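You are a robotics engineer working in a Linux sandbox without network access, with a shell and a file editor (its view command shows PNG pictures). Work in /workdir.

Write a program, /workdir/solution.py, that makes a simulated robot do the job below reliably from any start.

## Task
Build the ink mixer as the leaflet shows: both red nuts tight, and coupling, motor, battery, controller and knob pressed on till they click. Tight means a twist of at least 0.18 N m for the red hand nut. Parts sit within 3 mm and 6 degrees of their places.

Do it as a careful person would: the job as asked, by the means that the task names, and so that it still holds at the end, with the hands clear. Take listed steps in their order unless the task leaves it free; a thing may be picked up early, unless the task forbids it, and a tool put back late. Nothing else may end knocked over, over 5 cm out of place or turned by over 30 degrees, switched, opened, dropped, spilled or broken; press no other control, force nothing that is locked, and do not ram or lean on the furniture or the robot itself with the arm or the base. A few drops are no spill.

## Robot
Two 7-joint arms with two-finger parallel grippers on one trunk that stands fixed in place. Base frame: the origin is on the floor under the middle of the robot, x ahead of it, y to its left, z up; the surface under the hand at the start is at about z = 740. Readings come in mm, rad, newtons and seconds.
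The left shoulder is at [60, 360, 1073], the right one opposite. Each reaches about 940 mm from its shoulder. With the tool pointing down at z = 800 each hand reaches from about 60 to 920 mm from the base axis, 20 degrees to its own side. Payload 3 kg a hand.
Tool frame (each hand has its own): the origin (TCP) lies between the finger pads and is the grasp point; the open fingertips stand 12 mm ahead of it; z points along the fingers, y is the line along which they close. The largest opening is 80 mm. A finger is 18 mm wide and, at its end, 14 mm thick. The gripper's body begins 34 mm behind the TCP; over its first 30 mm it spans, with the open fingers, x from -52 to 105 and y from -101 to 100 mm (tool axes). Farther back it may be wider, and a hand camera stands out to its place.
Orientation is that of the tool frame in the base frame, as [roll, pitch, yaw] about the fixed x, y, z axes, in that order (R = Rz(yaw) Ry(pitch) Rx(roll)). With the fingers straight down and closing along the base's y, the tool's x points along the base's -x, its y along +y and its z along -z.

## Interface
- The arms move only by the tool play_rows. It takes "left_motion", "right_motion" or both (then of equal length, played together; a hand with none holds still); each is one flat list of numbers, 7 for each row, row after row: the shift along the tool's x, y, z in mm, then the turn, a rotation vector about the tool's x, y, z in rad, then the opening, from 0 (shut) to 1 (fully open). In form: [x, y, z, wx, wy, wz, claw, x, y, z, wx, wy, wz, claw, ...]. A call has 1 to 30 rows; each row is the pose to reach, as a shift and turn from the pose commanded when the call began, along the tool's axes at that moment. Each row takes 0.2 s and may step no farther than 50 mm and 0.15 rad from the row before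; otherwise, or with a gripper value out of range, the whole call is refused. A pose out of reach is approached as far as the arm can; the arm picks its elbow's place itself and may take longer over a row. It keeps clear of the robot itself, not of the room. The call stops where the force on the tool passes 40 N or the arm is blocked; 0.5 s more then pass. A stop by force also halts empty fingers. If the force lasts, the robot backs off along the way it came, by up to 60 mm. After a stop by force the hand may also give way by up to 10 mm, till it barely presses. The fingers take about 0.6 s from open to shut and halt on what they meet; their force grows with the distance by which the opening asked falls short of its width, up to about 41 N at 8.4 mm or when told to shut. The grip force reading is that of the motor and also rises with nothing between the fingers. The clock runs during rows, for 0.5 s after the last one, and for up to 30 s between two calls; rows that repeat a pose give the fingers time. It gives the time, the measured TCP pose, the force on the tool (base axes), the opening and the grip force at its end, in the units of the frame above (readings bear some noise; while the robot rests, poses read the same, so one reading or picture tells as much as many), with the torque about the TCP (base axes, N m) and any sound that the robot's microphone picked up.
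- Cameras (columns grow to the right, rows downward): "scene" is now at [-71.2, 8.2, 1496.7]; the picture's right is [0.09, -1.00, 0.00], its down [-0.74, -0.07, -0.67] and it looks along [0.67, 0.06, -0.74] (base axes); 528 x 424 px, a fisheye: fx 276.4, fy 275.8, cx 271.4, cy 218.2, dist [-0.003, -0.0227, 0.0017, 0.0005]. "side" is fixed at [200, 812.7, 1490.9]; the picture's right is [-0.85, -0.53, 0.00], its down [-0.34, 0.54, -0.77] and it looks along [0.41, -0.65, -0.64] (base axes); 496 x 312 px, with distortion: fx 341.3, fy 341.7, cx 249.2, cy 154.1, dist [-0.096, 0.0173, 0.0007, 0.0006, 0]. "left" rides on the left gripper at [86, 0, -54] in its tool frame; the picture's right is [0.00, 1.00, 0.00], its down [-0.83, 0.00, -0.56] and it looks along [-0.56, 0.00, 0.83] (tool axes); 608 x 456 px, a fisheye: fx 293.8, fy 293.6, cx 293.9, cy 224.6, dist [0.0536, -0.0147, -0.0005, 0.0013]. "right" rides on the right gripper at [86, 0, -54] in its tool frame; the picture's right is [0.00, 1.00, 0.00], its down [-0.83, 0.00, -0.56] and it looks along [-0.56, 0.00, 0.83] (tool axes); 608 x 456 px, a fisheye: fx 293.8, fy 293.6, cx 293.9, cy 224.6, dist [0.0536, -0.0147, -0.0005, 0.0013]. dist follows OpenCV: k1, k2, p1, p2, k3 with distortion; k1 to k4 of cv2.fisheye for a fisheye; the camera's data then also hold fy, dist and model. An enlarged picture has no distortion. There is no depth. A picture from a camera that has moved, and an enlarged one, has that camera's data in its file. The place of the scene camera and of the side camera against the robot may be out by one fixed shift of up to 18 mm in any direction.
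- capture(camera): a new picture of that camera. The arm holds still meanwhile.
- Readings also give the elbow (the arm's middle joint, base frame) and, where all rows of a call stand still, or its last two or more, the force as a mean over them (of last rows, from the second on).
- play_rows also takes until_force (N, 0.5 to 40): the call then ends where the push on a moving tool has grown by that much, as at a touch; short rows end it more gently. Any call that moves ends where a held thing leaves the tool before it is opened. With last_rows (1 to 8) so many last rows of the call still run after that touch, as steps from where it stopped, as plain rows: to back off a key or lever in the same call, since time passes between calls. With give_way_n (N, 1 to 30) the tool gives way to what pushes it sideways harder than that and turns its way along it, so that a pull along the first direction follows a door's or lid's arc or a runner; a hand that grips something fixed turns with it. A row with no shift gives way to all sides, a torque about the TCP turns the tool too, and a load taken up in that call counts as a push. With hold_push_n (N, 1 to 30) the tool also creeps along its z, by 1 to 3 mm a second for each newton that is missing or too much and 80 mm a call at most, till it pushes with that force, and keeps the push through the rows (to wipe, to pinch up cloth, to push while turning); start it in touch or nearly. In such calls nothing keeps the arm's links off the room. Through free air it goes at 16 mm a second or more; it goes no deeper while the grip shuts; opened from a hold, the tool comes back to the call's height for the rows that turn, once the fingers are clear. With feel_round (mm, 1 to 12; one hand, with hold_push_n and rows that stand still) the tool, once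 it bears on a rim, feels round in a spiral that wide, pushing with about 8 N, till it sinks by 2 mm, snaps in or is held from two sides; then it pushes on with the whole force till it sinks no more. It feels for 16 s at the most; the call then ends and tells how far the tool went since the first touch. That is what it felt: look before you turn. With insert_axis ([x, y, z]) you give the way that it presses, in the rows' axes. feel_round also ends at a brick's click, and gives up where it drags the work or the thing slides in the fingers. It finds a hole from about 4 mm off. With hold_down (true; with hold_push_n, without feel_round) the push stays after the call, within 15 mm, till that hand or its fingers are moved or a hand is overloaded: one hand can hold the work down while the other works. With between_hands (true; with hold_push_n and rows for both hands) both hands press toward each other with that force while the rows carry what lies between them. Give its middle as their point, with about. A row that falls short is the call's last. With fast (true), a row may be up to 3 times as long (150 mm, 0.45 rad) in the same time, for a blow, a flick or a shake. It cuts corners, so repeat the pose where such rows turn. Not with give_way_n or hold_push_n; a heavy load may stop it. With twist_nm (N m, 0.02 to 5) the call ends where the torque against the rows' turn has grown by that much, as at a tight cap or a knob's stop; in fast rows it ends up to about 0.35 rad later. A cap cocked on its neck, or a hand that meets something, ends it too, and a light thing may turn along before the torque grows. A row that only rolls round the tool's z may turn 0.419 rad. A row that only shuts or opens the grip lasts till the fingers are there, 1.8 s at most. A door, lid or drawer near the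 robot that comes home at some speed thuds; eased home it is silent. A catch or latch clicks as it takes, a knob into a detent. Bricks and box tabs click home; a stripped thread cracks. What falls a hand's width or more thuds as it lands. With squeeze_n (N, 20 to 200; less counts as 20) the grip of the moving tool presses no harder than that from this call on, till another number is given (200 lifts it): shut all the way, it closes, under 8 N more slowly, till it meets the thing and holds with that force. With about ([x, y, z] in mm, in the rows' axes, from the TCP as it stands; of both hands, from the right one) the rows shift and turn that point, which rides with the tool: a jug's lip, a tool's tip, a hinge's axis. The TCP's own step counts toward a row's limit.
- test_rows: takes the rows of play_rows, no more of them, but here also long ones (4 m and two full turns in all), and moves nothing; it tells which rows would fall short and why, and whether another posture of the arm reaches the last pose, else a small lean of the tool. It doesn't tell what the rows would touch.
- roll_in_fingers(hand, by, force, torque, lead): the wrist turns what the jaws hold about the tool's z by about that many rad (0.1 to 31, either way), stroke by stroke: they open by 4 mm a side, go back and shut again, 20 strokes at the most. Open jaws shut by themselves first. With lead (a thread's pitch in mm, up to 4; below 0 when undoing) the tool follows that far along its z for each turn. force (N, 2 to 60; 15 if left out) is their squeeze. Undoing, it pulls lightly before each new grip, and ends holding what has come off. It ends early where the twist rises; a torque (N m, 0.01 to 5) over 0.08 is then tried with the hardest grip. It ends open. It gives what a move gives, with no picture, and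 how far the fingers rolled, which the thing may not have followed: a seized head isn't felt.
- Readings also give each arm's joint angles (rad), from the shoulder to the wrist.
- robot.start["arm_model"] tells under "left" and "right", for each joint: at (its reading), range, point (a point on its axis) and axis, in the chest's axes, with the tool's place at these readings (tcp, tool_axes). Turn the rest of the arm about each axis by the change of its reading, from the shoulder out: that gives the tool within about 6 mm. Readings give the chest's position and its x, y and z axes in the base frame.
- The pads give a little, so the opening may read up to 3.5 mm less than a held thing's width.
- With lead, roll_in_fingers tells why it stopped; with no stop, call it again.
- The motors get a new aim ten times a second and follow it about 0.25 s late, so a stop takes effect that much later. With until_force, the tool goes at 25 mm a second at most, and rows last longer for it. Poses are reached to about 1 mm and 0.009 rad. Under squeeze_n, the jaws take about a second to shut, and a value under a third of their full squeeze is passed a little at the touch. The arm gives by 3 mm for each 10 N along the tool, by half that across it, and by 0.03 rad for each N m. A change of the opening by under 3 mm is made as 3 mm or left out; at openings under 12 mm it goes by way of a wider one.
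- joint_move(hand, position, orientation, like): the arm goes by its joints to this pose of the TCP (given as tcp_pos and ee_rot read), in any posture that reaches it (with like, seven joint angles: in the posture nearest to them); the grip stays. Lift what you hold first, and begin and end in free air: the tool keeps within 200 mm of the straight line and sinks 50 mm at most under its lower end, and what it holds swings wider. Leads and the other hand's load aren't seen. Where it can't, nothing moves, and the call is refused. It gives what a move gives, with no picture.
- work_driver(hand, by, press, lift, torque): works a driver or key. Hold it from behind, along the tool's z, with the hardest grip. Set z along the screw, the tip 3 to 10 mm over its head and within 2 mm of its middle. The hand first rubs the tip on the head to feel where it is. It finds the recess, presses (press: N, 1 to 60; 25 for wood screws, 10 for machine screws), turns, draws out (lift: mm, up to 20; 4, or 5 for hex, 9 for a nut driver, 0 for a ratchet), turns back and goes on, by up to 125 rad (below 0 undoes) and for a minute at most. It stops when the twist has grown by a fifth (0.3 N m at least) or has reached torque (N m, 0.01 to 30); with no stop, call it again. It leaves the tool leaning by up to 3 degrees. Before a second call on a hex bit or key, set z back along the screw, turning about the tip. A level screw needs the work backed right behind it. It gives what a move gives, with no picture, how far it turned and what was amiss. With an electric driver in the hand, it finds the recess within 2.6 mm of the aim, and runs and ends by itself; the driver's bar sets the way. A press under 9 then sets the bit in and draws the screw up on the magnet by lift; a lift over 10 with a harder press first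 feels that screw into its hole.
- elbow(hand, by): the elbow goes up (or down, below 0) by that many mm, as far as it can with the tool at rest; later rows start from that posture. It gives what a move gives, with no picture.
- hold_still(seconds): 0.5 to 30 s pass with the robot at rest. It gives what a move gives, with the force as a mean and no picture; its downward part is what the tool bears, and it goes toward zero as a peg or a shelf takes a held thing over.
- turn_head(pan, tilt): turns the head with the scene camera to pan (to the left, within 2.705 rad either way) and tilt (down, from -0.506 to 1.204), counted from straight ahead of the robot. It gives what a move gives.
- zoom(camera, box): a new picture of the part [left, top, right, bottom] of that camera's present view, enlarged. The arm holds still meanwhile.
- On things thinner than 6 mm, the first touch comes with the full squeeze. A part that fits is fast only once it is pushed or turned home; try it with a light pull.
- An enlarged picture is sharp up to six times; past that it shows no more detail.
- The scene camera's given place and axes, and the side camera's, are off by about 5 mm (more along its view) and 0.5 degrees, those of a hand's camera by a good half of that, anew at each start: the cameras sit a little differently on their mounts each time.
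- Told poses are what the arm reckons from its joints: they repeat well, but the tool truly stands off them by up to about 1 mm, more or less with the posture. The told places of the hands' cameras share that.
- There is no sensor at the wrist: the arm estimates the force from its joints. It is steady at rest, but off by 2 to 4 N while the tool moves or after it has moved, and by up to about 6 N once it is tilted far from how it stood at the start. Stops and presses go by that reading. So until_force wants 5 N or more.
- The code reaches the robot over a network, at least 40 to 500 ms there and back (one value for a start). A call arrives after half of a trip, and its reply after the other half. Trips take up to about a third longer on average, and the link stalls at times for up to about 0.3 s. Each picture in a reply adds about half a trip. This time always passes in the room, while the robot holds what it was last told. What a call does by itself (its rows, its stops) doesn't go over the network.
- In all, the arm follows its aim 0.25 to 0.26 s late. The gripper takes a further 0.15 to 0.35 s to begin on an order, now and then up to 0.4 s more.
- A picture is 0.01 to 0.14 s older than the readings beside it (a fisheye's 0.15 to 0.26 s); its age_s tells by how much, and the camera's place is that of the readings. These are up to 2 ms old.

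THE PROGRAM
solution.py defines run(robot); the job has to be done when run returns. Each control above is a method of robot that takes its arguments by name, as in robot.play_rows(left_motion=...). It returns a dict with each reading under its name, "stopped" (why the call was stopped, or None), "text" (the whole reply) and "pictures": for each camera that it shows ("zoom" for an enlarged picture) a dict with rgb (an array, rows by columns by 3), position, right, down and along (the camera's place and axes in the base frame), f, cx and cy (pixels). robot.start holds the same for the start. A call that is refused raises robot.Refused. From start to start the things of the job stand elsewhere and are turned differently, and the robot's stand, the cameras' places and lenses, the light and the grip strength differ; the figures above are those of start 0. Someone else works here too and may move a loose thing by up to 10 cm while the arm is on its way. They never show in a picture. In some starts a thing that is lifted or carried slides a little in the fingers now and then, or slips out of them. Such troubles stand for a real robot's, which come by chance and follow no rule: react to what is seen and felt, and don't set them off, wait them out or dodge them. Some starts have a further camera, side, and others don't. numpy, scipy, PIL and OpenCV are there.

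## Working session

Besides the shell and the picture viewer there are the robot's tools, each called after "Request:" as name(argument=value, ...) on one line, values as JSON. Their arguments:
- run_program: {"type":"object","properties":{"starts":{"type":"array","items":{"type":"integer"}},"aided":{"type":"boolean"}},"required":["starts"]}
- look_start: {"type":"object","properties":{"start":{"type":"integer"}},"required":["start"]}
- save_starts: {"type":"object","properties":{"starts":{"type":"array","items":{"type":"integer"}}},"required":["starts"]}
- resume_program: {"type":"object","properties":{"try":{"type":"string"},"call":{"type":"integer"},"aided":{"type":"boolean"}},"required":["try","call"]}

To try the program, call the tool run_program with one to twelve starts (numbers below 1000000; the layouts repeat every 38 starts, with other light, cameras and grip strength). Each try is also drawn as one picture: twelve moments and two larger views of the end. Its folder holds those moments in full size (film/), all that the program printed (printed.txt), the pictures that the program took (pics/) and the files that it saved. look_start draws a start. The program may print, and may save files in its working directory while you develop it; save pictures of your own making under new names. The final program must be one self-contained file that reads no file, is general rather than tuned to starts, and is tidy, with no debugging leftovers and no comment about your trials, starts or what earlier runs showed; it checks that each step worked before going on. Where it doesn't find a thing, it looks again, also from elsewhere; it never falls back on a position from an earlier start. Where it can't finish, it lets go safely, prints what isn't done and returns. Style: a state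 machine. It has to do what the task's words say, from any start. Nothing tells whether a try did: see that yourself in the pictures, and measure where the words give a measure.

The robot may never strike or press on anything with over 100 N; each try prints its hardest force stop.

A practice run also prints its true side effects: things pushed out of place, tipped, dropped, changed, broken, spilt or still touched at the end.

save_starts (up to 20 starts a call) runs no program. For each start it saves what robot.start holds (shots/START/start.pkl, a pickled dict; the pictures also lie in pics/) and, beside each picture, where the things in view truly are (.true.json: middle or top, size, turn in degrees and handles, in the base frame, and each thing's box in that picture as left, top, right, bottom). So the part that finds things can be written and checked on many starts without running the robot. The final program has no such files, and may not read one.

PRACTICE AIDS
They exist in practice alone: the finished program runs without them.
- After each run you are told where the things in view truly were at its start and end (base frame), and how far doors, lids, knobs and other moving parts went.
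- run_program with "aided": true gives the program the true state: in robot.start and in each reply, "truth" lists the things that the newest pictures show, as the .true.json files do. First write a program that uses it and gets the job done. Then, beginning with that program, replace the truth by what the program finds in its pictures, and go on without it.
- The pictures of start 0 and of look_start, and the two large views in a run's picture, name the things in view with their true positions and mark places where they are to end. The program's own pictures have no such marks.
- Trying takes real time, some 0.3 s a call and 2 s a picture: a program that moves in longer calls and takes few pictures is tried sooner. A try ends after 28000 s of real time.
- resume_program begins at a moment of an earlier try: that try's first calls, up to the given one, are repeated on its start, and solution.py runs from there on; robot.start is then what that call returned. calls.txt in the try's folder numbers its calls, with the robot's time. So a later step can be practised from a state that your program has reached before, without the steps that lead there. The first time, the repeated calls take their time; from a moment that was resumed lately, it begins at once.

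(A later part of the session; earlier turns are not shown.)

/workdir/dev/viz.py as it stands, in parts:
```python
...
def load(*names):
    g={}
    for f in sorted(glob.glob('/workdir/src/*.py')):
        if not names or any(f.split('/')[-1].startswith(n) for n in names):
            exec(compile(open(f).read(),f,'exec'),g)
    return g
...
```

```bash
cd /workdir && cat src/20_vision.py src/25_bench.py
```

```text
# ------------------------------------------------------------------ pictures and fitting

class Camera:
    """What is learnt about a camera: its true place against its told one, and how it shows grey."""

    def __init__(self):
        self.mount, self.grey = np.eye(4), np.zeros(2, np.float32)


class Picture:
    """One picture. blinds are the (shape, frame) of the hand's parts in it."""

    PAD = 60

    def __init__(self, data, camera, blinds=()):
        self.rgb = np.asarray(data["rgb"])
        axes = np.column_stack([data["right"], data["down"], data["along"]])
        self.told = pose(data["position"], Rotation.from_matrix(axes).as_matrix())
        self.camera, self.blinds = camera, list(blinds)
        self.focal = np.array([data["f"], data.get("fy", data["f"])], float)
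        self.middle = np.array([data["cx"], data["cy"]], float)
        self.fisheye = np.array(data["dist"][:4], float) if data.get("model") == "fisheye" else None
        self.levels, self.votes = {}, {}

    @property
    def frame(self):
        return self.told @ self.camera.mount

    @property
    def eye(self):
        return self.frame[:3, 3]

    def bend(self, angle):
        if self.fisheye is None:
            return np.tan(np.minimum(angle, 1.5))
        return angle * np.polyval([*self.fisheye[::-1], 1], angle ** 2)

    def pixels(self, points):
        seen = local(self.frame, points)
        off = np.hypot(seen[..., 0], seen[..., 1]) + 1e-9
        return self.middle + self.focal * seen[..., :2] * (self.bend(np.arctan2(off, seen[..., 2])) / off)[..., None]

    def rays(self, pixels):
        flat = (np.asarray(pixels, float) - self.middle) / self.focal
        angles = np.linspace(0, 1.45, 600)
        angle = np.interp(length(flat), self.bend(angles), angles)[..., None]
        return np.concatenate([unit(flat) * np.sin(angle), np.cos(angle)], -1) @ self.frame[:3, :3].T

    def on_level(self, pixels, z):
        rays = self.rays(pixels)
        return self.eye + rays * (z - self.eye[2]) / np.minimum(rays[..., 2:], -1e-3)

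    def scale(self, point):
        """Pixels for each mm at a point."""
        return self.focal[0] / length(point - self.eye)

    def frames(self, pixels, margin=4):
        inside = ((pixels > margin) & (pixels < np.array(self.rgb.shape[1::-1]) - 1 - margin)).all(-1)
        return inside if self.fisheye is None else inside & (length(pixels - self.middle) < 1.08 * self.focal[0])

    def shows(self, points, others=()):
        """Which points lie in the picture and behind neither a hand nor one of the others."""
        shown = self.frames(self.pixels(points))
        middle, eye = points.mean(0), self.eye
        spread = length(points - middle).max()
        for (shape, frame), grow in [(b, 1.5) for b in self.blinds] + [(o, -0.3) for o in others]:
            centre = place(frame, shape.centre)
            nearest = eye + (middle - eye) * np.clip(dot(centre - eye, middle - eye) / dot(middle - eye, middle - eye), 0, 1)
            if length(centre - nearest) < shape.radius + spread:
                shown &= ~shape.hides(local(frame, points), local(frame, eye), grow)
        return shown

    def slopes(self, blur):
        """The colour gradients along columns and rows, scaled to the height of a step."""
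        blur = 2 ** (round(2 * np.log2(max(blur, 1))) / 2)
        if blur not in self.levels:
            image = np.log(cv2.GaussianBlur(self.rgb.astype(np.float32), (0, 0), blur) + 40) * (0.5 + blur)
            self.levels[blur] = [cv2.Sobel(image, cv2.CV_32F, x, 1 - x, scale=0.125) for x in (1, 0)]
        return self.levels[blur]

    def strength(self, pixels, across, blur):
        """How strong an edge runs through each pixel, square to the direction across."""
        where = pixels.astype(np.float32)
        x, y = (cv2.remap(s, where, None, cv2.INTER_LINEAR, borderMode=cv2.BORDER_REPLICATE) for s in self.slopes(blur))
        c, s = across[..., :1].astype(np.float32), across[..., 1:].astype(np.float32)
        return np.maximum(length(c * x + s * y) - length(c * y - s * x), 0)

    @cached_property
    def clear(self):
        """A mask of the pixels that show the room."""
        rows, columns = self.rgb.shape[:2]
        pixels = np.mgrid[2:columns:4, 2:rows:4].T
        points = self.eye + 200 * self.rays(pixels.reshape(-1, 2))
        return cv2.resize(self.shows(points).reshape(pixels.shape[:2]).astype(np.uint8), (columns, rows)) > 0

    @cached_property
    def ratios(self):
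        logs = np.log(cv2.GaussianBlur(self.rgb.astype(np.float32), (0, 0), 1.0) + 5)
        return logs[..., :2] - logs[..., 1:]

    def likeness(self, tint, pixels=None):
        """How well pixels bear a tint, paled by glare or not, from 0 to 1."""
        tints = (self.ratios if pixels is None else sample(self.ratios, pixels)) - self.camera.grey
        depth = np.clip(dot(tints, tint) / (tint @ tint + 1e-9), 0.6, 1.5)
        return np.exp(-0.5 * (length(tints - depth[..., None] * tint) / (0.08 + 0.1 * length(tint) * depth)) ** 2)

    def say(self, points):
        """How much the picture counts at some points, by their nearness."""
        return np.clip((self.scale(points) - 0.45) / 0.4, 0, 1)

    def ballot(self, image):
        """Values from 0 to 1 as votes for or against, with a blank margin and none where the room is hidden."""
        return np.pad(((image - 0.4) * 100).astype(np.int8) * self.clear, self.PAD)

    def edge_votes(self, spread):
        """For eight directions, whether an edge runs that way within some pixels of each pixel."""
        if spread not in self.votes:
            x, y = self.slopes(spread / 2.5)
            xx, xy, yy = dot(x, x), dot(x, y), dot(y, y)
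            disc = cv2.getStructuringElement(cv2.MORPH_ELLIPSE, (2 * int(spread * 0.6) + 1,) * 2)
            layers = []
            for angle in np.arange(8) * np.pi / 8:
                along = np.float32(np.cos(2 * angle)) * (xx - yy) / 2 + np.float32(np.sin(2 * angle)) * xy
                step = np.maximum(np.sqrt(np.abs((xx + yy) / 2 - along)) - 1.5 * np.sqrt(np.abs((xx + yy) / 2 + along)), 0) ** 2
                layers.append(self.ballot(cv2.GaussianBlur(cv2.dilate(step / (step + 0.05 ** 2), disc), (0, 0), spread / 2.5)))
            self.votes[spread] = np.array(layers)
        return self.votes[spread]


def sample(image, pixels):
    return cv2.remap(image, pixels.reshape(1, -1, 2).astype(np.float32), None, cv2.INTER_LINEAR)[0]


class Trace:
    """A shape's edge points in one picture, and the picture's edges within reach of each."""

    FAINT = 0.022

    def __init__(self, picture, shape, frame, reach, others):
        points, along, contour = shape.edges(local(frame, picture.eye))
        points, along = place(frame, points), along @ frame[:3, :3].T
        across = np.cross(along, unit(points - picture.eye))
        keep = picture.shows(points, others) & (length(across) > 0.25)
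        self.picture, self.points, self.across = picture, points[keep], unit(across[keep])
        self.extent = length(across[keep]) * shape.spacing
        self.contour = contour[keep]
        if len(self.points):
            self.search(along[keep], reach)

    def search(self, along, reach):
        picture = self.picture
        pixels = picture.pixels(self.points)
        normal = unit((picture.pixels(self.points + along) - pixels)[:, ::-1] * (1, -1))
        scale = dot(picture.pixels(self.points + self.across) - pixels, normal)
        normal, scale = normal * np.sign(scale)[:, None], np.abs(scale)
        self.grain = 1 / np.median(scale)
        span = max(reach / self.grain, 3)
        blur = max(1.0, span / 14)
        offsets = np.linspace(-span, span, 2 * int(span / (0.7 * blur)) + 3)
        line = pixels[:, None] + normal[:, None] * offsets[:, None]
        profile = picture.strength(line, normal[:, None], blur)
        before, here, after = profile[:, :-2], profile[:, 1:-1], profile[:, 2:]
        peak = (here > before) & (here >= after)
        exact = 0.5 * (after - before) / np.maximum(2 * here - before - after, 1e-9)
        self.offsets = (offsets[1:-1] + np.where(peak, exact, 0) * (offsets[1] - offsets[0])) / scale[:, None]
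        self.heights = np.where(peak, here ** 2 / (here ** 2 + self.FAINT ** 2), 0) * (0.5 + 0.5 * here / (here.max(1, keepdims=True) + 1e-9))

    def match(self, moved, width):
        """Where the edges pull points that have moved across by some mm, and how surely."""
        width = max(width, 0.8 * self.grain)
        pull = self.heights * np.exp(-0.5 * ((self.offsets - moved[:, None]) / width) ** 2)
        return dot(pull, self.offsets) / (pull.sum(1) + 1e-9), pull.max(1)


class Fit:
    """A pose, the share of its edges that the pictures bear out, and the evidence in mm of edge."""

    def __init__(self, frame, share=0.0, evidence=-np.inf, extent=0.0):
        self.frame, self.share, self.evidence, self.extent = frame, share, evidence, extent
        self.colour, self.views = 0.6, 0.0

    @property
    def score(self):
        return self.share * (0.6 + 0.4 * self.colour) * self.views / (self.views + 0.6)


FREE = (30, 30, 30, 0.6, 0.6, 0.6)
FLAT = (30, 30, 4, 0.002, 0.002, 0.6)
ON_TABLE = (30, 30, 0.3, 0.001, 0.001, 0.6)


def fit(shape, frame, pictures, reaches=(4, 1.5, 0.8), freedom=FREE, others=()):
    """Moves a shape till its edges lie on those of the pictures.

    reaches are the search widths of the rounds; freedom is how far the pose may be off,
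    along and about the base axes.
    """
    stiffness = np.diag(1 / np.array(freedom, float) ** 2)
    gone = np.zeros(6)
    for reach in reaches:
        traces = [t for t in (Trace(p, shape, frame, reach, others) for p in pictures) if len(t.points)]
        if not traces:
            return Fit(frame)
        pivot = place(frame, shape.centre)
        levers = [np.c_[t.across, np.cross(t.points - pivot, t.across)] for t in traces]
        damping = np.diag(np.r_[np.ones(3) * 0.05, np.ones(3) * shape.radius ** 2] / reach ** 2)
        step = np.zeros(6)
        for width in reach * np.array([0.6, 0.5, 0.4, 0.3, 0.25, 0.2, 0.2]):
            system, pull = stiffness + damping, damping @ step - stiffness @ gone
            for trace, lever in zip(traces, levers):
                aim, sure = trace.match(lever @ step, width)
                weight = 0.2 * sure * trace.extent * np.where(trace.contour, 1, 0.4) / max(width, trace.grain) ** 2
                system, pull = system + (lever.T * weight) @ lever, pull + lever.T @ (weight * aim)
            step = np.linalg.solve(system, pull)
        frame, gone = nudged(frame, step, pivot), gone + step
    sure = np.concatenate([t.match(lever @ step, 0.4)[1] for t, lever in zip(traces, levers)])
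    extent = np.concatenate([t.extent * np.where(t.contour, 1, 0.5) for t in traces])
    return Fit(frame, dot(sure, extent) / extent.sum(), dot(sure - 0.4, extent), extent.sum())


def calibrate(things, pictures, reaches=(6, 3, 1.5, 0.8)):
    """Fits the cameras' mounts together with the poses of (shape, frame, freedom) things."""
    cameras = list(dict.fromkeys(p.camera for p in pictures))
    frames = [frame for _, frame, _ in things]
    stiffness = np.diag(1 / np.concatenate([t[2] for t in things] + [(3, 3, 3, 0.006, 0.006, 0.006)] * len(cameras)) ** 2)
    gone = np.zeros(len(stiffness))
    for reach in reaches:
        traces, levers = [], []
        pivots = [place(frame, thing[0].centre) for thing, frame in zip(things, frames)]
        for index, (shape, _, _) in enumerate(things):
            others = [(t[0], f) for k, (t, f) in enumerate(zip(things, frames)) if k != index]
            for picture in pictures:
                trace = Trace(picture, shape, frames[index], reach, others)
                if len(trace.points):
                    lever = np.zeros((len(trace.points), len(gone) // 6, 6))
                    lever[:, index] = np.c_[trace.across, np.cross(trace.points - pivots[index], trace.across)]
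                    across = trace.across @ picture.frame[:3, :3]
                    slot = len(things) + cameras.index(picture.camera)
                    lever[:, slot] = -np.c_[across, np.cross(local(picture.frame, trace.points), across)]
                    traces.append(trace)
                    levers.append(lever.reshape(len(lever), -1))
        step = np.zeros(len(gone))
        for width in reach * np.array([0.6, 0.5, 0.4, 0.3, 0.25, 0.2, 0.2]):
            system, pull = stiffness, -stiffness @ gone
            for trace, lever in zip(traces, levers):
                aim, sure = trace.match(lever @ step, width)
                weight = 0.03 * sure * trace.extent * np.where(trace.contour, 1, 0.4) / max(width, trace.grain) ** 2
                system, pull = system + (lever.T * weight) @ lever, pull + lever.T @ (weight * aim)
            step = np.linalg.solve(system, pull)
        gone, steps = gone + step, step.reshape(-1, 6)
        frames = [nudged(*each) for each in zip(frames, steps, pivots)]
        for camera, change in zip(cameras, steps[len(things):]):
            camera.mount = camera.mount @ pose(change[:3], rotation_of(change[3:]))
    return frames


def poll(kind, frames, offsets, picture, spread):
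    """The picture's votes for each pose at each offset, and how many of the pose's points have a say."""
    shape, pad = kind.shape, picture.PAD
    votes, voters = np.zeros((len(frames), len(offsets)), np.float32), np.zeros(len(frames), np.float32)
    centres = frames[:, :3, :3] @ shape.centre + frames[:, :3, 3]
    middles, weights = picture.pixels(centres), picture.say(centres)
    chosen = np.flatnonzero(picture.frames(middles, -0.5 * shape.radius) & (weights > 0))
    if not len(chosen):
        return votes, voters
    layers = picture.edge_votes(int(np.clip(2 ** round(np.log2(spread * np.median(picture.scale(centres[chosen])))), 2, 16)))
    if kind.tint is not None:
        layers = np.concatenate([layers, picture.ballot(picture.likeness(kind.tint))[None]])
    rows, columns = layers.shape[1:]
    clear = np.pad(picture.clear, pad)
    for some in np.array_split(chosen, 1 + len(chosen) * len(offsets) // 20000):
        turned, origins = frames[some, :3, :3].transpose(0, 2, 1), frames[some, None, :3, 3]
        sketch = shape.sketches[((turned @ (picture.eye - centres[some])[..., None])[..., 0] @ SIGHTS.T).argmax(1)]
        points = sketch[..., :3] @ turned + origins
        pixels = picture.pixels(points)
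        layer = np.rint(heading(picture.pixels(points + sketch[..., 3:] @ turned) - pixels) * 8 / np.pi).astype(int) % 8
        if kind.tint is not None:
            pixels = np.concatenate([pixels, picture.pixels(shape.inside @ turned + origins)], 1)
            layer = np.c_[layer, np.full((len(some), len(shape.inside)), 8)]
        x, y = np.moveaxis(np.rint(pixels + pad).clip(0, (columns - 1, rows - 1)).astype(int), -1, 0)
        moves = np.rint(picture.pixels(centres[some, None] + offsets) - middles[some, None]).astype(np.int32) @ (1, columns)
        places = ((layer * rows + y) * columns + x).astype(np.int32)[:, :, None] + moves.astype(np.int32)[:, None]
        votes[some] = layers.take(places, mode="clip").sum(1, dtype=np.int16) * weights[some, None] / 100 / x.shape[1]
        voters[some] = clear[y, x].mean(1) * weights[some]
    return votes, voters


def tinted_spots(kind, spots, pictures):
    """The spots near which most pictures show the kind's tint."""
    votes = np.zeros(len(spots))
    for picture in pictures:
        near = cv2.dilate(cv2.blur(picture.likeness(kind.tint) * picture.clear, (5, 5)), np.ones((41, 41)))
        points = spots + 10 * UP
        votes += (sample(near, picture.pixels(points)) - 0.4) * picture.shows(points) * picture.say(points)
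    return spots[votes > 0]


def search(kind, stances, spots, step, pictures):
    """Tries the stances on a grid of 6 x 6 steps round each spot. Gives poses, the likeliest first."""
    frames = np.repeat(stances[None], len(spots), 0)
    frames[..., :3, 3] += spots[:, None]
    frames = frames.reshape(-1, 4, 4)
    offsets = (np.mgrid[:6, :6, :1].reshape(3, -1).T - (2.5, 2.5, 0)) * step
    votes, voters = np.zeros((len(frames), len(offsets)), np.float32), 0.7
    for picture in pictures:
        more = poll(kind, frames, offsets, picture, 0.7 * step)
        votes, voters = votes + more[0], voters + more[1]
    frames[:, :3, 3] += offsets[votes.argmax(1)]
    return frames[np.argsort(-votes.max(1) / voters)]


def middles(kind, frames):
    return frames[..., :3, :3] @ kind.shape.centre + frames[..., :3, 3]


def places(kind, frames, count, apart):
    """Groups poses round the first few of them that lie some mm apart."""
    groups = []
    while len(frames) and len(groups) < count:
        near = length((middles(kind, frames) - middles(kind, frames[0]))[:, :2]) < apart
        groups.append(frames[near])
        frames = frames[~near]
    return groups


def appraise(kind, frame, pictures, others=(), **options):
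    """Fits a pose and scores it by its edges, its colour and how well it is seen."""
    pictures = [p for p in pictures if p.say(middles(kind, frame)) > 0.2]
    result = fit(kind.shape, frame, pictures, others=others, **options)
    if result.extent:
        inside = place(result.frame, kind.shape.inside)
        shown = np.array([p.shows(inside, others) * p.say(inside) for p in pictures])
        result.views = shown.mean(1).sum()
        if kind.tint is not None:
            result.colour = (shown * [p.likeness(kind.tint, p.pixels(inside)) for p in pictures]).sum() / (shown.sum() + 1)
    return result


def identify(kind, frames, count, pictures, others=(), **options):
    """Fits the first few differently turned poses of one place, the best first."""
    fits = []
    while len(frames) and len(fits) < count:
        fits.append(appraise(kind, frames[0], pictures, others, **options))
        frames = frames[kind.angle(frames, frames[0]) > 0.6]
    return sorted(fits, key=lambda each: -each.evidence)


# ------------------------------------------------------------------ the bench

class Thing:
    """Something on the table. frame is None while its place is unknown."""

    def __init__(self, name, frame=None):
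        self.name, self.kind, self.frame = name, KINDS[name], frame
        self.shape, self.fitted = self.kind.shape, False

    @property
    def middle(self):
        return place(self.frame, self.shape.centre)

    @property
    def points(self):
        return place(self.frame, self.shape.points)


class Relief:
    """A map of heights over the table."""

    CELL, CORNER, SIZE = 2.0, np.array([150.0, -800.0]), (500, 900)

    def __init__(self, heights):
        self.heights = heights

    @classmethod
    def cells(cls, points):
        cells = ((points[..., :2] - cls.CORNER) / cls.CELL).astype(int)
        return cells[..., 0].clip(0, cls.SIZE[0] - 1), cells[..., 1].clip(0, cls.SIZE[1] - 1)

    @classmethod
    def grid(cls, step):
        """Points on the table, step mm apart."""
        x, y = np.mgrid[step / 2:cls.SIZE[0] * cls.CELL:step, step / 2:cls.SIZE[1] * cls.CELL:step]
        return np.dstack([x + cls.CORNER[0], y + cls.CORNER[1], np.full(x.shape, TABLE)])

    def at(self, points):
        return self.heights[self.cells(points)]

    def grown(self, margin):
        size = 2 * int(round(margin / self.CELL)) + 1
        return Relief(cv2.dilate(self.heights, cv2.getStructuringElement(cv2.MORPH_ELLIPSE, (size, size))))

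    def room(self, frames, points):
        """For each frame, how far the points that ride with it stay above the relief."""
        rooms = []
        for some in np.array_split(frames.astype(np.float32), 1 + len(frames) * len(points) // 500000):
            placed = points.astype(np.float32) @ some[:, :3, :3].transpose(0, 2, 1) + some[:, None, :3, 3]
            rooms.append((placed[..., 2] - self.at(placed)).min(1))
        return np.concatenate(rooms)


class Bench:
    """What is known about the table and the things on it."""

    WOOD = np.array([0.18, 0.22], np.float32)

    def __init__(self, parts):
        self.stand, self.parts, self.fixtures = Thing("stand"), parts, []
        self.clutter = np.full(Relief.SIZE, TABLE, np.float32)
        self.top = np.ones(Relief.SIZE, bool)

    def things(self, *without):
        return [t for t in (self.stand, *self.fixtures, *self.parts) if t.frame is not None and t not in without]

    def others(self, *without):
        """The things that may hide others, as (shape, frame)."""
        return [(t.shape, t.frame) for t in self.things(*without) if t.name != "board"]

    def relief(self, *without):
        heights = self.clutter.copy()
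        for thing in self.things(*without):
            points = place(thing.frame, thing.shape.skin)
            np.maximum.at(heights, Relief.cells(points), points[:, 2].astype(np.float32))
        return Relief(heights)

    def spots(self, step, *without):
        """Places where a thing may lie, on each level that is near."""
        grid = Relief.grid(step).reshape(-1, 3)
        grid = grid[cv2.erode(self.top.astype(np.uint8), np.ones((15, 15), np.uint8))[Relief.cells(grid)] > 0]
        loose = [part for part in self.parts if not part.fitted]
        heights = self.relief(*loose, *without).heights
        square = np.ones((int(1.5 * step / Relief.CELL),) * 2, np.uint8)
        level = cv2.morphologyEx(heights, cv2.MORPH_OPEN, np.ones((9, 9), np.uint8))
        low, high = (Relief(each(level, square)).at(grid) for each in (cv2.erode, cv2.dilate))
        return np.vstack([np.c_[grid[:, :2], low], np.c_[grid[:, :2], high][high > low + 3]])

    def read_survey(self, pictures):
        """Calibrates the cameras and maps everything that the pictures of a survey show."""
        cameras = list(dict.fromkeys(picture.camera for picture in pictures))
        for camera in cameras:
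            ratios = [p.ratios[p.clear][::7] for p in pictures if p.camera is camera]
            camera.grey = np.median(np.vstack(ratios), 0) - self.WOOD
        if not self.find_stand(pictures, cameras):
            return False
        self.map_clutter(pictures)
        self.find_boards(pictures)
        self.find_parts([part for part in self.parts if not part.fitted], pictures)
        return True

    def find_stand(self, pictures, cameras):
        """The stand is nearly the same from both ends, so both are tried."""
        kind, grid = self.stand.kind, Relief.grid(48).reshape(-1, 3)
        guesses = search(kind, kind.stances(LEVEL, 12), tinted_spots(kind, grid, pictures), 8, pictures)
        before, trials = [camera.mount for camera in cameras], []
        for frame in [g @ turn("z", angle) for g in guesses[:1] for angle in (0, np.pi)]:
            frame, = calibrate([(kind.shape, frame, ON_TABLE)], pictures, (12, 8, 5, 3, 1.5))
            trials.append((appraise(kind, frame, pictures, reaches=(1.5,), freedom=ON_TABLE), [c.mount for c in cameras]))
            for camera, mount in zip(cameras, before):
                camera.mount = mount
        best, mounts = max(trials, key=lambda trial: trial[0].share, default=(Fit(None), before))
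        if best.share < 0.5:
            return False
        self.stand.frame = best.frame
        for camera, mount in zip(cameras, mounts):
            camera.mount = mount
        return True

    def map_clutter(self, pictures):
        """Marks the table's top, and raises a mound over each large patch that isn't wood."""
        step = 5
        grid = Relief.grid(step)
        points, wood, say = grid.reshape(-1, 3), 0, 0
        for picture in pictures:
            tints = cv2.remap(picture.ratios, picture.pixels(grid).astype(np.float32), None, cv2.INTER_LINEAR)
            weight = (picture.shows(points) * (picture.scale(points) - 0.3).clip(0) ** 2).reshape(grid.shape[:2])
            wood, say = wood + weight * (length(tints - picture.camera.grey - self.WOOD) < 0.125), say + weight
        bare = cv2.blur(wood / (say + 1e-6), (3, 3)) > 0.45
        bare |= self.stand.shape.distance(local(self.stand.frame, grid + 5 * UP)) < 15
        foreign = cv2.morphologyEx((~bare).astype(np.uint8), cv2.MORPH_OPEN, np.ones((90 // step,) * 2, np.uint8))
        front = int(np.median(bare.argmax(0)[bare.any(0)]))
        top = foreign == 0
        top[:front] = False
        foreign[:front + 3] = 0
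        depth = step * cv2.distanceTransform(foreign * (say > 0.002), cv2.DIST_L2, 3)
        size = Relief.SIZE[::-1]
        self.clutter = cv2.resize(TABLE + np.minimum(3 * depth, 270), size)
        self.top = cv2.resize(top.astype(np.uint8), size, interpolation=cv2.INTER_NEAREST) > 0

    def find_boards(self, pictures):
        """Finds the two low boards that the parts come on. The left one carries two pegs."""
        self.fixtures, kind = [], KINDS["board"]
        stances = np.array([turn("z", angle) for angle in np.radians(np.arange(-12, 13, 1.5))])
        for group in places(kind, search(kind, stances, self.spots(24, self.stand), 4, pictures), 2, 290):
            found = max((appraise(kind, each[0], pictures, self.others(), reaches=(8, 4, 1.5), freedom=ON_TABLE)
                         for each in places(kind, group, 4, 8)), key=lambda each: each.share)
            if found.share > 0.45:
                self.fixtures.append(Thing("board", found.frame))
        self.fixtures += [Thing("pegs", board.frame) for board in self.fixtures if board.middle[1] > 150]

    def find_parts(self, parts, pictures, spots=None):
        """Gives each part the best of the poses found for its kind that no other thing has taken."""
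        for part in parts:
            part.frame = None
        spots, offers = self.spots(24) if spots is None else spots, []
        spots = spots[sum(picture.shows(spots) * picture.say(spots) for picture in pictures) > 0.6]
        for name in dict.fromkeys(part.name for part in parts):
            kind = KINDS[name]
            near = spots if kind.tint is None else tinted_spots(kind, spots, pictures)
            guesses = search(kind, kind.stances(kind.rests, 6), near, 4, pictures)
            for group in places(kind, guesses, 5, 20 + kind.shape.radius / 4):
                found = identify(kind, group, 3, pictures, reaches=(6, 3, 1.5))[0]
                if self.top[Relief.cells(place(found.frame, kind.shape.points))].mean() > 0.9:
                    offers.append((found, name))
        for found, name in sorted(offers, key=lambda offer: -offer[0].score):
            part = next((part for part in parts if part.name == name and part.frame is None), None)
            if part and found.score > 0.22 and not self.taken(part, found.frame):
                part.frame, part.doubt = found.frame, found
        self.offers = offers

    def taken(self, thing, frame):
        """Whether a pose would put a thing into another."""
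        for other in self.things(thing, *self.fixtures):
            for a, b in (((thing.shape, frame), (other.shape, other.frame)), ((other.shape, other.frame), (thing.shape, frame))):
                if (b[0].distance(local(b[1], place(a[1], a[0].inside))) < -1).mean() > 0.2:
                    return True
            if length(other.middle - place(frame, thing.shape.centre)) < 15:
                return True
        return False
```

```bash
cd /workdir && cat src/30_arm.py src/40_plan.py; cat dev/m11.py dev/viz.py dev/e3.py dev/truth.py dev/tools.py dev/bk.sh
```

```text
# ------------------------------------------------------------------ arms

DOWN = pose(rotation=np.diag([-1.0, 1.0, -1.0]))
WIDE = 80.0


def tool_at(position, yaw=0.0, pitch=0.0):
    """A tool pose pointing down, turned by yaw and then pitched about its closing line."""
    return pose(position) @ turn("z", yaw) @ DOWN @ turn("y", pitch)


class Linkage:
    """The kinematics of one arm, for many postures at a time."""

    def __init__(self, model, chest):
        self.axes = np.array(model["axis"]) @ chest[:3, :3].T
        self.points = place(chest, np.array(model["point"]))
        self.rest = np.array(model["at"])
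        self.low, self.high = np.array(model["range"]).T
        self.tool = chest @ pose(model["tcp"], Rotation.from_matrix(np.array(model["tool_axes"]).T).as_matrix())
        self.skews = np.cross(np.eye(3)[None], unit(self.axes)[:, None])

    def forward(self, joints):
        """The tool's poses, and the joints' axes and points."""
        rotation, origin = np.tile(np.eye(3), (len(joints), 1, 1)), np.zeros((len(joints), 3))
        axes, points = [], []
        for axis, point, skew, angle in zip(self.axes, self.points, self.skews, (joints - self.rest).T):
            axes.append(rotation @ axis)
            points.append(rotation @ point + origin)
            angle = angle[:, None, None]
            rotation = rotation @ (np.eye(3) + np.sin(angle) * skew + (1 - np.cos(angle)) * (skew @ skew))
            origin = points[-1] - rotation @ point
        tools = np.tile(np.eye(4), (len(joints), 1, 1))
        tools[:, :3, :3], tools[:, :3, 3] = rotation, origin
        return tools @ self.tool, np.stack(axes, 1), np.stack(points, 1)

    def solve(self, targets, seed=None, rounds=30):
        """Elbow-up postures for tool poses, and by how many mm each misses."""
        if seed is None:
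            bearing = heading(targets[:, :3, 3] - self.points[0]) * self.axes[0, 2]
            seed = np.tile((0, 0.4, 0, 1.9, 0, 0.9, 0), (len(targets), 1)) + np.outer(bearing, np.eye(7)[0])
            x = np.einsum("nij,ni->nj", self.forward(seed)[0][:, :3, :3], targets[:, :3, 0])
            seed[:, 6] += heading(x) * self.roll_sign
        joints = np.broadcast_to(seed, (len(targets), 7)).copy()
        middle, half = (self.high + self.low) / 2, (self.high - self.low) / 2
        for _ in range(rounds):
            tools, axes, points = self.forward(joints)
            error = np.c_[(targets[:, :3, 3] - tools[:, :3, 3]) / 300, vector_of(targets[:, :3, :3] @ tools[:, :3, :3].transpose(0, 2, 1))]
            jacobian = np.concatenate([np.cross(axes, tools[:, None, :3, 3] - points) / 300, axes], 2)
            ease = -0.3 * ((joints - middle) / half) ** 7 * (1, 1, 1, 0, 1, 1, 0) - 0.1 * joints * (0, 0, 1, 0, 0.3, 0, 0)
            wanted = error - np.einsum("nji,nj->ni", jacobian, ease)
            gram = jacobian.transpose(0, 2, 1) @ jacobian + 1e-3 * np.eye(6)
            step = ease + (jacobian @ np.linalg.solve(gram, wanted[..., None]))[..., 0]
            joints += step * np.minimum(1, 0.4 / (np.abs(step).max(1, keepdims=True) + 1e-9))
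            joints[:, :6] = np.clip(joints[:, :6], self.low[:6] + 0.05, self.high[:6] - 0.05)
        joints[:, 6] = middle[6] + wrap(joints[:, 6] - middle[6])
        return joints, 300 * length(error)

    @property
    def roll_sign(self):
        return np.sign(dot(self.axes[6], self.tool[:3, 2]))


class Link:
    """The line to the robot. Keeps its newest reply and the sounds heard."""

    def __init__(self, robot):
        self.robot, self.reply, self.heard = robot, robot.start, ""

    def call(self, control, **arguments):
        self.reply = getattr(self.robot, control)(**arguments)
        self.heard += " ".join(line for line in self.reply["text"].lower().splitlines() if "sound" in line)
        return self.reply


class Arm:
    """One arm with its gripper and camera."""

    def __init__(self, link, side):
        start = link.reply
        self.link, self.side = link, side
        self.out = 1 if side == "left" else -1
        self.linkage = Linkage(start["arm_model"][side], pose(start["chest position"], np.array(start["chest axes"]).T))
        self.shoulder = self.linkage.points[1]
        self.opening = WIDE
        self.camera, self.lens = Camera(), start["pictures"][side]
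        self.eye = inverse(self.tool) @ Picture(self.lens, self.camera).told

    def reading(self, name):
        return np.array(self.link.reply[f"{self.side}_{name}"], float)

    @property
    def tool(self):
        return pose(self.reading("tcp_pos"), Rotation.from_euler("xyz", self.reading("ee_rot")).as_matrix())

    @property
    def width(self):
        return float(self.reading("gripper_width"))

    def span(self, points):
        """How far points are from the shoulder, seen from above."""
        return length((points - self.shoulder)[..., :2])

    def strain(self, tools):
        """How awkward tool poses are; infinite where the arm has no reach to spare."""
        linkage, targets = self.linkage, tools.copy()
        targets[:, :3, 3] += 14 * unit((tools[:, :3, 3] - self.shoulder) * (1, 1, 0)) + 15 * UP
        wrist = self.span(targets[:, :3, 3] - 210 * targets[:, :3, 2])
        strain, near = np.full(len(tools), np.inf), np.flatnonzero(wrist < 850)
        if len(near):
            joints, miss = linkage.solve(targets[near])
            used = np.abs(2 * joints - linkage.high - linkage.low) / (linkage.high - linkage.low)
            strain[near] = np.where((miss < 1) & (used[:, 6] < 0.95),
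                                    2 * (used[:, 4:] ** 8).sum(1) + (np.maximum(wrist[near] - 680, 0) / 100) ** 2, np.inf)
        return strain

    def play(self, frames, **options):
        """Plays tool poses as rows. Tells whether they ran to their end."""
        for first in range(0, len(frames), 30):
            steps = inverse(self.tool) @ np.array(frames[first:first + 30])
            rows = np.c_[steps[:, :3, 3], vector_of(steps), np.full(len(steps), self.opening / WIDE)]
            if self.link.call("play_rows", **{f"{self.side}_motion": rows.ravel().tolist()}, **options)["stopped"]:
                return False
        return True

    def path(self, start, target, pace=1.0):
        """Eased poses on a straight line, rolling the way that the wrist allows."""
        tilt = vector_of(swing(start[:3, 2], target[:3, 2]))
        roll = heading((rotation_of(tilt) @ start[:3, :3]).T @ target[:3, 0])
        way = target[:3, 3] - start[:3, 3]
        if abs(roll) > 0.3:
            wrist = self.linkage.solve(np.array([start, target]))[0][:, 6]
            now = self.reading("joint angles")[6]
            wrist[0] = now + wrap(wrist[0] - now)
            roll += 2 * np.pi * round((self.linkage.roll_sign * (wrist[1] - wrist[0]) - roll) / (2 * np.pi))
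        cruise = max(length(way) / 36, np.hypot(length(tilt), roll) / 0.115) / pace
        speeds = np.ones(1) if cruise < 0.3 else np.r_[0.5, np.ones(int(cruise)), 0.5]
        return [pose(start[:3, 3] + s * way, rotation_of(s * tilt) @ start[:3, :3]) @ turn("z", s * roll)
                for s in np.cumsum(speeds) / speeds.sum()]

    def move(self, target, pace=1.0, rest=0, **options):
        return self.play(self.path(self.tool, target, pace) + [target] * rest, **options)

    def travel(self, target, relief, load=np.zeros((0, 3))):
        """Goes up, across just above everything on the way, and down. load are points in the tool's frame."""
        start, points = self.tool, np.vstack([hand_skin(max(self.width, self.opening)), load])
        route = np.array([start] + self.path(start, target, 3 / 8))
        level = (route[:, 2, 3] - relief.grown(14).room(route, points)).max() + 12
        above = [shift(z=max(level - end[2, 3], 0)) @ end for end in (start, target)]
        corners = [start, *above, target]
        frames = [frame for a, b in zip(corners, corners[1:]) if not np.allclose(a, b) for frame in self.path(a, b)]
        return self.play(frames + [target] * 2)

    def jaws(self, opening, **options):
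        self.opening = float(np.clip(opening, 0, WIDE))
        self.play([self.tool] * 2, **options)

    def blinds(self):
        """The fingers and the palm, as things that hide others."""
        finger = shift(y=self.width / 2)
        return [(FINGER, self.tool @ finger), (FINGER, self.tool @ turn("z", np.pi) @ finger), (PALM, self.tool)]

    def look(self):
        data = self.link.call("capture", camera=self.side)["pictures"][self.side]
        return Picture(data, self.camera, self.blinds())

    def zoom(self, points, margin=10.0):
        """An enlarged picture of the place round some points."""
        view = Picture(self.lens, self.camera)
        view.told = self.tool @ self.eye
        pixels = view.pixels(points)
        size = np.array(view.rgb.shape[1::-1])
        middle = ((pixels.min(0) + pixels.max(0)) / 2).clip(40, size - 40)
        half = np.clip(np.ptp(pixels, axis=0).max() / 2 + margin * view.scale(points.mean(0)), size[0] / 12, 200)
        box = np.r_[np.maximum(middle - half, 0), np.minimum(middle + half, size)]
        data = self.link.call("zoom", camera=self.side, box=box.tolist())["pictures"]["zoom"]
        return Picture(data, self.camera, self.blinds())

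    def viewpoint(self, point, distance, yaw, pitch=0.0):
        """The tool pose that has a point a little above the middle of the camera's view."""
        tool = tool_at((0, 0, 0), yaw, pitch)
        return pose(point - place(tool @ self.eye, distance * np.array([0, -0.12, 1]))) @ tool


# ------------------------------------------------------------------ planning

PICK_GAP, RELEASE_GAP = 9.0, 5.0


def tilt_of(tools):
    """How far tools point from straight down, in degrees."""
    return np.degrees(np.arccos(np.clip(-tools[..., 2, 2], -1, 1)))


class Move:
    """A way to bring a part to a goal: the arm, the tool's pose in the part's frame and the grip."""

    def __init__(self, arm, grasp, grip, goal):
        self.arm, self.grasp, self.grip, self.goal = arm, grasp, grip, goal


class Planner:
    """Chooses grasps, free spots and viewpoints that the arms can reach and that touch nothing."""

    def __init__(self, bench, arms):
        self.bench, self.arms = bench, arms

    def grasps(self, part, pitches):
        """Tool poses in a part's frame with their grips and costs, the cheapest first."""
        frames, grips, costs = [], [], []
        level = heading(np.cross(UP @ part.frame[:3, :3], UP)) - np.pi / 2
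        for grip in GRIPS[part.name]:
            turns = grip.turns
            if len(turns) > 2 and lean(part.frame) > 0.1 and lean(part.frame) < np.pi - 0.1:
                turns = level + (np.array([0, np.pi]) if abs(part.frame[2, 2]) < 0.8 else np.radians(np.arange(0, 360, 15)))
            low, high = grip.z
            line = np.c_[np.tile(grip.at, (int(high - low), 1)), low + 0.5 + np.arange(int(high - low))]
            heights = np.r_[np.arange(high + 7, high - 12, -2), np.arange(high - 16, low - 8, -5)]
            for pitch in np.radians(pitches):
                for height in heights:
                    for back in (0, 4, 8) if abs(np.sin(pitch)) > 0.55 else (0,):
                        grasp = tool_at((*grip.at, height), 0, pitch) @ shift(z=-back)
                        x, _, z = local(grasp, line).T
                        bite = ((np.abs(x) < 8.5) & (z > -6) & (z < 11.5)).sum()
                        if bite >= 5:
                            frames += [shift(*grip.at) @ turn("z", a) @ shift(*np.negative(grip.at)) @ grasp for a in turns]
                            grips += [grip] * len(turns)
                            costs += [0.3 * (min(len(line), 16) - min(bite, 16)) + 0.12 * back] * len(turns)
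        frames = np.array(frames)
        tools = part.frame @ frames
        lever = length((tools[:, :3, 3] - part.middle)[:, :2])
        costs = np.array(costs) + (tilt_of(tools) / 25) ** 2 + 10 * tools[:, 2, 1] ** 2 + lever / 30
        order = np.argsort(costs)
        order = order[(tilt_of(tools[order]) < 66) & (np.abs(tools[order, 2, 1]) < 0.4)]
        return frames[order], np.array(grips)[order], costs[order]

    def crowding(self, tools, openings, reliefs):
        """A cost for how near the hand comes to things; infinite where it would touch."""
        costs = np.zeros(len(tools))
        for opening in set(openings):
            points, some = hand_skin(min(opening, WIDE)), np.flatnonzero(openings == opening)
            for relief, cost in zip(reliefs, (np.inf, 1.5, 0.7)):
                if len(some):
                    rooms = relief.room(tools[some], points)
                    costs[some] += np.where(rooms < 2, cost, 0)
                    some = some[np.isfinite(costs[some])]
        return costs

    def reliefs(self, part):
        """The bench with all things, and with wider margins round all but the part."""
        around = self.bench.relief(part)
        return self.bench.relief().grown(2), around.grown(6), around.grown(12)

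    def pair(self, part, pitches, goals_for, batch):
        """The cheapest move found among the grasps and the goals that each of them allows."""
        frames, grips, costs = self.grasps(part, pitches)
        widths = np.array([grip.width for grip in grips])
        reliefs, best = self.reliefs(part), (np.inf, None)
        around = self.bench.relief(part)
        there = around.grown(2), around.grown(6), around.grown(12)
        for first in range(0, len(frames), batch):
            if costs[first] > best[0] - 1:
                break
            some = np.arange(first, min(first + batch, len(frames)))
            tools = part.frame @ frames[some]
            crowded = costs[some] + self.crowding(tools, widths[some] + 2 * PICK_GAP, reliefs)
            for arm in self.arms:
                picks = crowded.copy()
                picks[picks < best[0]] += arm.strain(tools[picks < best[0]])
                offers = [(picks[k] + cost, some[k], goal) for k in np.argsort(picks)[:40] if picks[k] < best[0]
                          for cost, goal in goals_for(arm, frames[some[k]], tools[k])]
                if not offers:
                    continue
                totals, chosen, goals = (np.array(column) for column in zip(*offers))
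                ends = goals @ frames[chosen]
                totals += np.where(tilt_of(ends) < 66, (tilt_of(ends) / 25) ** 2, np.inf)
                live = totals < best[0]
                totals[live] += self.crowding(ends[live], widths[chosen[live]] + 2 * RELEASE_GAP, there)
                live = np.argsort(totals)[:300]
                live = live[totals[live] < best[0]]
                if len(live):
                    totals = totals[live] + arm.strain(ends[live])
                    k = live[totals.argmin()]
                    if totals.min() < best[0]:
                        best = totals.min(), Move(arm, frames[chosen[k]], grips[chosen[k]], goals[k])
        return best[1]

    def to_seat(self, part, seat):
        """A move that takes a part straight to its seat, or None."""
        period = part.kind.period if part.kind.period > 3 else np.pi / 12
        goals = [seat @ turn("z", angle) for angle in np.arange(0, 2 * np.pi - 0.01, period)]

        def goals_for(arm, grasp, tool):
            if arm.span(seat[:3, 3]) > 900:
                return []
            return [(0.1 * abs(wrap(heading((goal @ grasp)[:3, 0]) - heading(tool[:3, 0]))), goal) for goal in goals]

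        if lean(part.frame) > 0.6:
            return None
        return self.pair(part, (0, -8, 8, -15, 15, -22, 22, -30, 30, -38, 38), goals_for, 240)

    def to_free_spot(self, part, seat, shun=None):
        """A move that stands a part up within reach of its seat, or lays down one that is upside down."""
        spots = self.free_spots(part, seat, shun)
        flipped = lean(part.frame) > 2.2
        leans = (90, 100, 110) if flipped else (0,) if part.shape.points[:, 2].max() > 60 else (0, 8, 16)

        def goals_for(arm, grasp, tool):
            offers = []
            axis = grasp[:3, 1] * np.sign(dot(np.cross(UP @ part.frame[:3, :3], UP), grasp[:3, 1]) + 1e-6)
            for rank, angle in enumerate(np.radians(leans)):
                for sign in (1, -1) if flipped else (1,):
                    frame = pose(rotation=rotation_of(sign * axis * angle))
                    if tilt_of(frame @ grasp) < 66:
                        points = place(frame, part.shape.points)
                        frame = shift(*-place(frame, part.shape.centre)[:2], -points[:, 2].min()) @ frame
                        offers += [(cost + 0.8 * rank, spot @ frame) for cost, spot in spots if arm.span(spot[:3, 3]) < 800]
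            return offers

        base = 180 if flipped and lean(part.frame) > 2.6 else 0
        return self.pair(part, range(-180, 180, 7) if lean(part.frame) > 0.6 else range(-35, 36, 7), goals_for, 60)

    def free_spots(self, part, seat, shun):
        """Level places with room round them, at several yaws, with their costs."""
        relief = self.bench.relief(part)
        step = cv2.morphologyEx(relief.heights, cv2.MORPH_GRADIENT, np.ones((3, 3), np.uint8)) > 3
        even, room = (Relief(Relief.CELL * cv2.distanceTransform((free & self.bench.top).astype(np.uint8), cv2.DIST_L2, 3))
                      for free in (~step & (relief.heights < BOARD + 2), relief.heights < BOARD + 2))
        spots = Relief.grid(20).reshape(-1, 3)
        spots[:, 2] = relief.at(spots)
        reach = length(part.shape.points[:, :2] - part.shape.centre[:2]).max()
        fitters = [arm for arm in self.arms if arm.span(seat[:3, 3]) < 780] or [min(self.arms, key=lambda a: a.span(seat[:3, 3]))]
        spans = np.min([arm.span(spots) for arm in fitters], 0)
        costs = (length(spots - part.middle) / 400 + np.abs(spans - 540) / 150
                 + np.maximum(reach + 100 - room.at(spots), 0) / 25)
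        costs[(even.at(spots) < reach + 14) | (spans > 740) | (length(spots - part.middle) < 50)] = np.inf
        if shun is not None:
            costs[length(spots - shun) < 170] = np.inf
        chosen = []
        while len(chosen) < 8 and np.isfinite(costs.min()):
            chosen.append((costs.min(), spots[costs.argmin()]))
            costs[length(spots - chosen[-1][1]) < 70] = np.inf
        return [(cost, pose(spot) @ turn("z", yaw)) for cost, spot in chosen for yaw in np.radians(range(0, 360, 30))]

    def viewpoint(self, arm, point, points, earlier, distance, without=()):
        """A tool pose from which some points are well seen, from another side than in earlier pictures."""
        tools = np.array([arm.viewpoint(point, distance + more, yaw, pitch) for more in (0, 35, 75, 130)
                          for pitch in (-0.15, 0.15) for yaw in np.radians(range(0, 360, 20))])
        eyes = (tools @ arm.eye)[:, :3, 3]
        sights = unit(eyes - point)
        costs = length(eyes - point) / 60 + sights[:, 2] + length(tools[:, :3, 3] - arm.tool[:3, 3]) / 400
        for picture in earlier:
            costs += 4 * np.exp(-(length(sights - unit(picture.eye - point)) / 0.7) ** 2)
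        costs[self.bench.relief().grown(12).room(tools, hand_skin(WIDE)) < 12] = np.inf
        some = points[::1 + len(points) // 40]
        for shape, frame in self.bench.others(*without):
            if length(place(frame, shape.centre) - point) < shape.radius + 150:
                costs += [4 * shape.hides(local(frame, some), local(frame, eye), -1).mean() for eye in eyes]
        costs[np.isfinite(costs)] += arm.strain(tools[np.isfinite(costs)])
        return tools[costs.argmin()] if np.isfinite(costs.min()) else None
import sys,time; sys.path.insert(0,'/workdir/dev')
from viz import *
def world(n):
    st=pickle.load(open(f'shots/{n}/start.pkl','rb'))
    class R: start=st
    L=Link(R); arms=[Arm(L,s) for s in('left','right')]
    f=f'/tmp/bench{n}.pkl'
    steps=leaflet(); B=Bench([Thing(s.name) for s in steps])
    try: d=pickle.load(open(f,'rb'))
    except FileNotFoundError:
        B.read_survey(survey(f'runs/010_start{n}')); d=(B.clutter,B.top,B.stand.frame,[(t.name,t.frame) for t in B.fixtures],[p.frame for p in B.parts]); pickle.dump(d,open(f,'wb'))
    B.clutter,B.top,B.stand.frame=d[:3]; B.fixtures=[Thing(*t) for t in d[3]]
    for p,fr in zip(B.parts,d[4]): p.frame=fr
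    return B,arms,steps
def show(m,part):
    if not m: return 'NONE'
    T=part.frame@m.grasp; E=m.goal@m.grasp; g=m.grasp
    return '%s w%d z%.0f tilt %.0f->%.0f lean %.0f->%.0f at %s'%(m.arm.side[0],m.grip.width,g[2,3],tilt_of(T)*np.sign(T[2,0]),tilt_of(E)*np.sign(E[2,0]),np.degrees(lean(part.frame)),np.degrees(lean(m.goal)),m.goal[:2,3].round())
if __name__=='__main__':
  for n in map(int,sys.argv[1:]):
    B,arms,steps=world(n); Pl=Planner(B,arms); print('start',n,B.stand.frame[:2,3].round())
    B.stand.frame[0,3]=min(B.stand.frame[0,3],640)
    for s,p in zip(steps,B.parts):
        seat=B.stand.frame@pose(s.seat); txt=''; t0=time.time()
        for k in range(4):
            m=Pl.to_seat(p,seat)
            if m: txt+=' SEAT '+show(m,p); break
            m=Pl.to_free_spot(p,seat); txt+=' STAGE '+show(m,p)
            if not m: break
            c=place(m.goal,p.shape.centre); a=lean(m.goal)
            if a<.5: p.frame=pose((c[0],c[1],B.relief(p).at(c)),swing(m.goal[:3,2],UP)@m.goal[:3,:3])
            else: p.frame=m.goal
        p.frame=m.goal if m else seat; p.fitted=True
        print('  ',p.name,'%.1fs'%(time.time()-t0),txt,flush=True)
import sys; sys.path.insert(0,'/workdir/dev')
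from tools import *
def load(*names):
    g={}
    for f in sorted(glob.glob('/workdir/src/*.py')):
        if not names or any(f.split('/')[-1].startswith(n) for n in names):
            exec(compile(open(f).read(),f,'exec'),g)
    return g
G=load(); globals().update({k:v for k,v in G.items() if not k.startswith('__')})
def draw(pic,items,size=None,crop=None,others=(),gain=True):
    im=norm(pic.rgb,99.5,.75) if gain else pic.rgb.copy()
    k=1;o=np.zeros(2)
    if crop is not None:
        P,half=crop; c=pic.pixels(np.asarray(P,float)); h=half*pic.scale(P); k=(size or 400)/(2*h); o=c-h
        im=cv2.warpAffine(pic.rgb,np.array([[k,0,-k*o[0]],[0,k,-k*o[1]]]),(size or 400,size or 400),flags=cv2.INTER_CUBIC)
        im=norm(np.maximum(im,1),99.5,.75)
    im=np.ascontiguousarray(im)
    for sh,fr in items:
        p,a,c=sh.edges(local(fr,pic.eye)); p=place(fr,p); s=pic.shows(p,others)
        for u,cc in zip((pic.pixels(p)[s]-o)*k,c[s]):
            cv2.circle(im,(int(u[0]*16),int(u[1]*16)),20,(255,0,255) if cc else (0,255,255),-1,cv2.LINE_AA,4)
    return im
KIND={'stand':'stand','beaker':'beaker','paddle':'paddle','lid':'lid','tube':'spacer','bridge':'bridge','bush':'bush','nut':'nut','coupling':'coupling','motor':'motor','pack':'battery','controller':'controller','knob':'knob'}
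def kind(t): return KIND.get(t['name'].split()[-1])
def true_frame(t,sh):
    R=turn('z',np.radians(t['yaw']))
    return shift(*t['centre'])@R@shift(*-sh.centre)
from truth import truth
def survey(run):
    out=pickle.load(open(run+'/out.pkl','rb')); M={'left':Camera(),'right':Camera()}; P=[]
    for side,d,T,w in out:
        f=shift(y=w/2); P.append(Picture(d,M[side],[(FINGER,T@f),(FINGER,T@turn('z',np.pi)@f),(PALM,T)]))
    for c in M.values(): c.grey=np.median(np.vstack([p.ratios[p.clear][::7] for p in P if p.camera is c]),0)-np.float32((.19,.21))
    return P
SHAPES={k:v.shape for k,v in KINDS.items()}
def num(run): return int(run.split('start')[-1])

import pickle
VIEWS = dict(left=((550, 400, 0), (600, 580, -90), (720, 620, -90), (800, 550, -135), (700, 300, -90), (750, 150, 45)),
             right=((550, -150, 0), (600, -300, 90), (720, -300, 90), (800, -300, -45), (650, -50, -90), (650, 100, 135)))
def run(robot):
    L,R=Arm(robot,'left'),Arm(robot,'right'); out=[]
    R.move(tool_at((430,-430,1080)))
    for a,b in ((L,R),(R,L)):
        if a is R: b.move(tool_at((430,430,1080)))
        for x,y,yaw in VIEWS[a.side]:
            T=tool_at((x,y,980),np.radians(yaw),.25); ok=a.move(T,rest=2)
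            d=robot.capture(camera=a.side); out.append((a.side,d['pictures'][a.side],a.tool,a.width))
            e=inverse(T)@a.tool
            if not ok or length(e[:3,3])>3: print(a.side,x,y,yaw,ok,e[:3,3],vector_of(e),a.reply['text'][:300])
    pickle.dump(out,open('out.pkl','wb'))
import json,glob
def truth(n):
    n=n%38; out=[]
    for f in glob.glob(f'/workdir/shots/{n}/pics/*.true.json'):
        for t in json.load(open(f))['things']:
            if not any(o['name']==t['name'] and o['centre']==t['centre'] for o in out): out.append(t)
    return out
import numpy as np, pickle, cv2, glob, json, sys
from PIL import Image, ImageDraw
def norm(im,p=98,g=0.8):
    im=im.astype(float); return (np.clip(im/np.percentile(im,p),0,1)**g*255).astype('uint8')
def sheet(ims,cols,path='/tmp/m.png',size=None,labels=None):
    if size: ims=[cv2.resize(i,(size,int(size*i.shape[0]/i.shape[1])),interpolation=cv2.INTER_AREA) for i in ims]
    h=max(i.shape[0] for i in ims); w=max(i.shape[1] for i in ims)
    W=Image.new('RGB',(w*cols,h*((len(ims)+cols-1)//cols))); d=ImageDraw.Draw(W)
    for k,i in enumerate(ims):
        W.paste(Image.fromarray(np.ascontiguousarray(i)),((k%cols)*w,(k//cols)*h))
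        if labels: d.text(((k%cols)*w+3,(k//cols)*h+2),str(labels[k]),fill=(255,255,0),font_size=14)
    W.save(path)
def last(pat='*'): return sorted(glob.glob('/workdir/runs/'+pat))[-1]
#!/bin/bash
# keep a copy of the sources, then build
d=/workdir/bak/$(date +%d_%H%M%S); mkdir -p $d; cp /workdir/src/*.py $d/; cat /workdir/src/*.py $@ > /workdir/solution.py
```

```bash
cd /workdir && ls start0/pics shots/0 shots/0/pics runs; python3 -c "
import json
for t in json.load(open('shots/0/pics/'+sorted(__import__('os').listdir('shots/0/pics'))[1]))['things']: print(t)
" 2>&1 | head -40; ls runs/010_start14 runs/010_start14/pics | head -40
```

```text
runs:
003_start0
004_start0
005_start0
006_start0
007_start0
008_start0
009_start11
009_start2
009_start4
010_start13
010_start14
010_start16
010_start17
010_start22
010_start23
010_start24
010_start26
010_start28
010_start33
010_start36
010_start37

shots/0:
pics
start.pkl

shots/0/pics:
000_left.json
000_left.png
000_left.true.json
000_right.json
000_right.png
000_right.true.json
000_scene.json
000_scene.png
000_scene.true.json
000_side.json
000_side.png
000_side.true.json

start0/pics:
000_left.json
000_left.png
000_right.json
000_right.png
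000_scene.json
000_scene.png
000_side.json
000_side.png
Traceback (most recent call last):
  File "<string>", line 3, in <module>
    for t in json.load(open('shots/0/pics/'+sorted(__import__('os').listdir('shots/0/pics'))[1]))['things']: print(t)
             ~~~~~~~~~^^^^^^^^^^^^^^^^^^^^^^^^^^^^^^^^^^^^^^^^^^^^^^^^^^^^^^^^^^^^^^^^^^^^^^^^^^^
UnicodeDecodeError: 'utf-8' codec can't decode byte 0x89 in position 0: invalid start byte
runs/010_start14:
calls.txt
film
film.png
out.pkl
pics
printed.txt
solution.py

runs/010_start14/pics:
000_left.json
000_left.png
000_right.json
000_right.png
000_scene.json
000_scene.png
000_side.json
000_side.png
003_left.json
003_left.png
006_left.json
006_left.png
008_left.json
008_left.png
010_left.json
010_left.png
013_left.json
013_left.png
016_left.json
016_left.png
020_right.json
020_right.png
022_right.json
022_right.png
025_right.json
025_right.png
028_right.json
028_right.png
030_right.json
030_right.png
```

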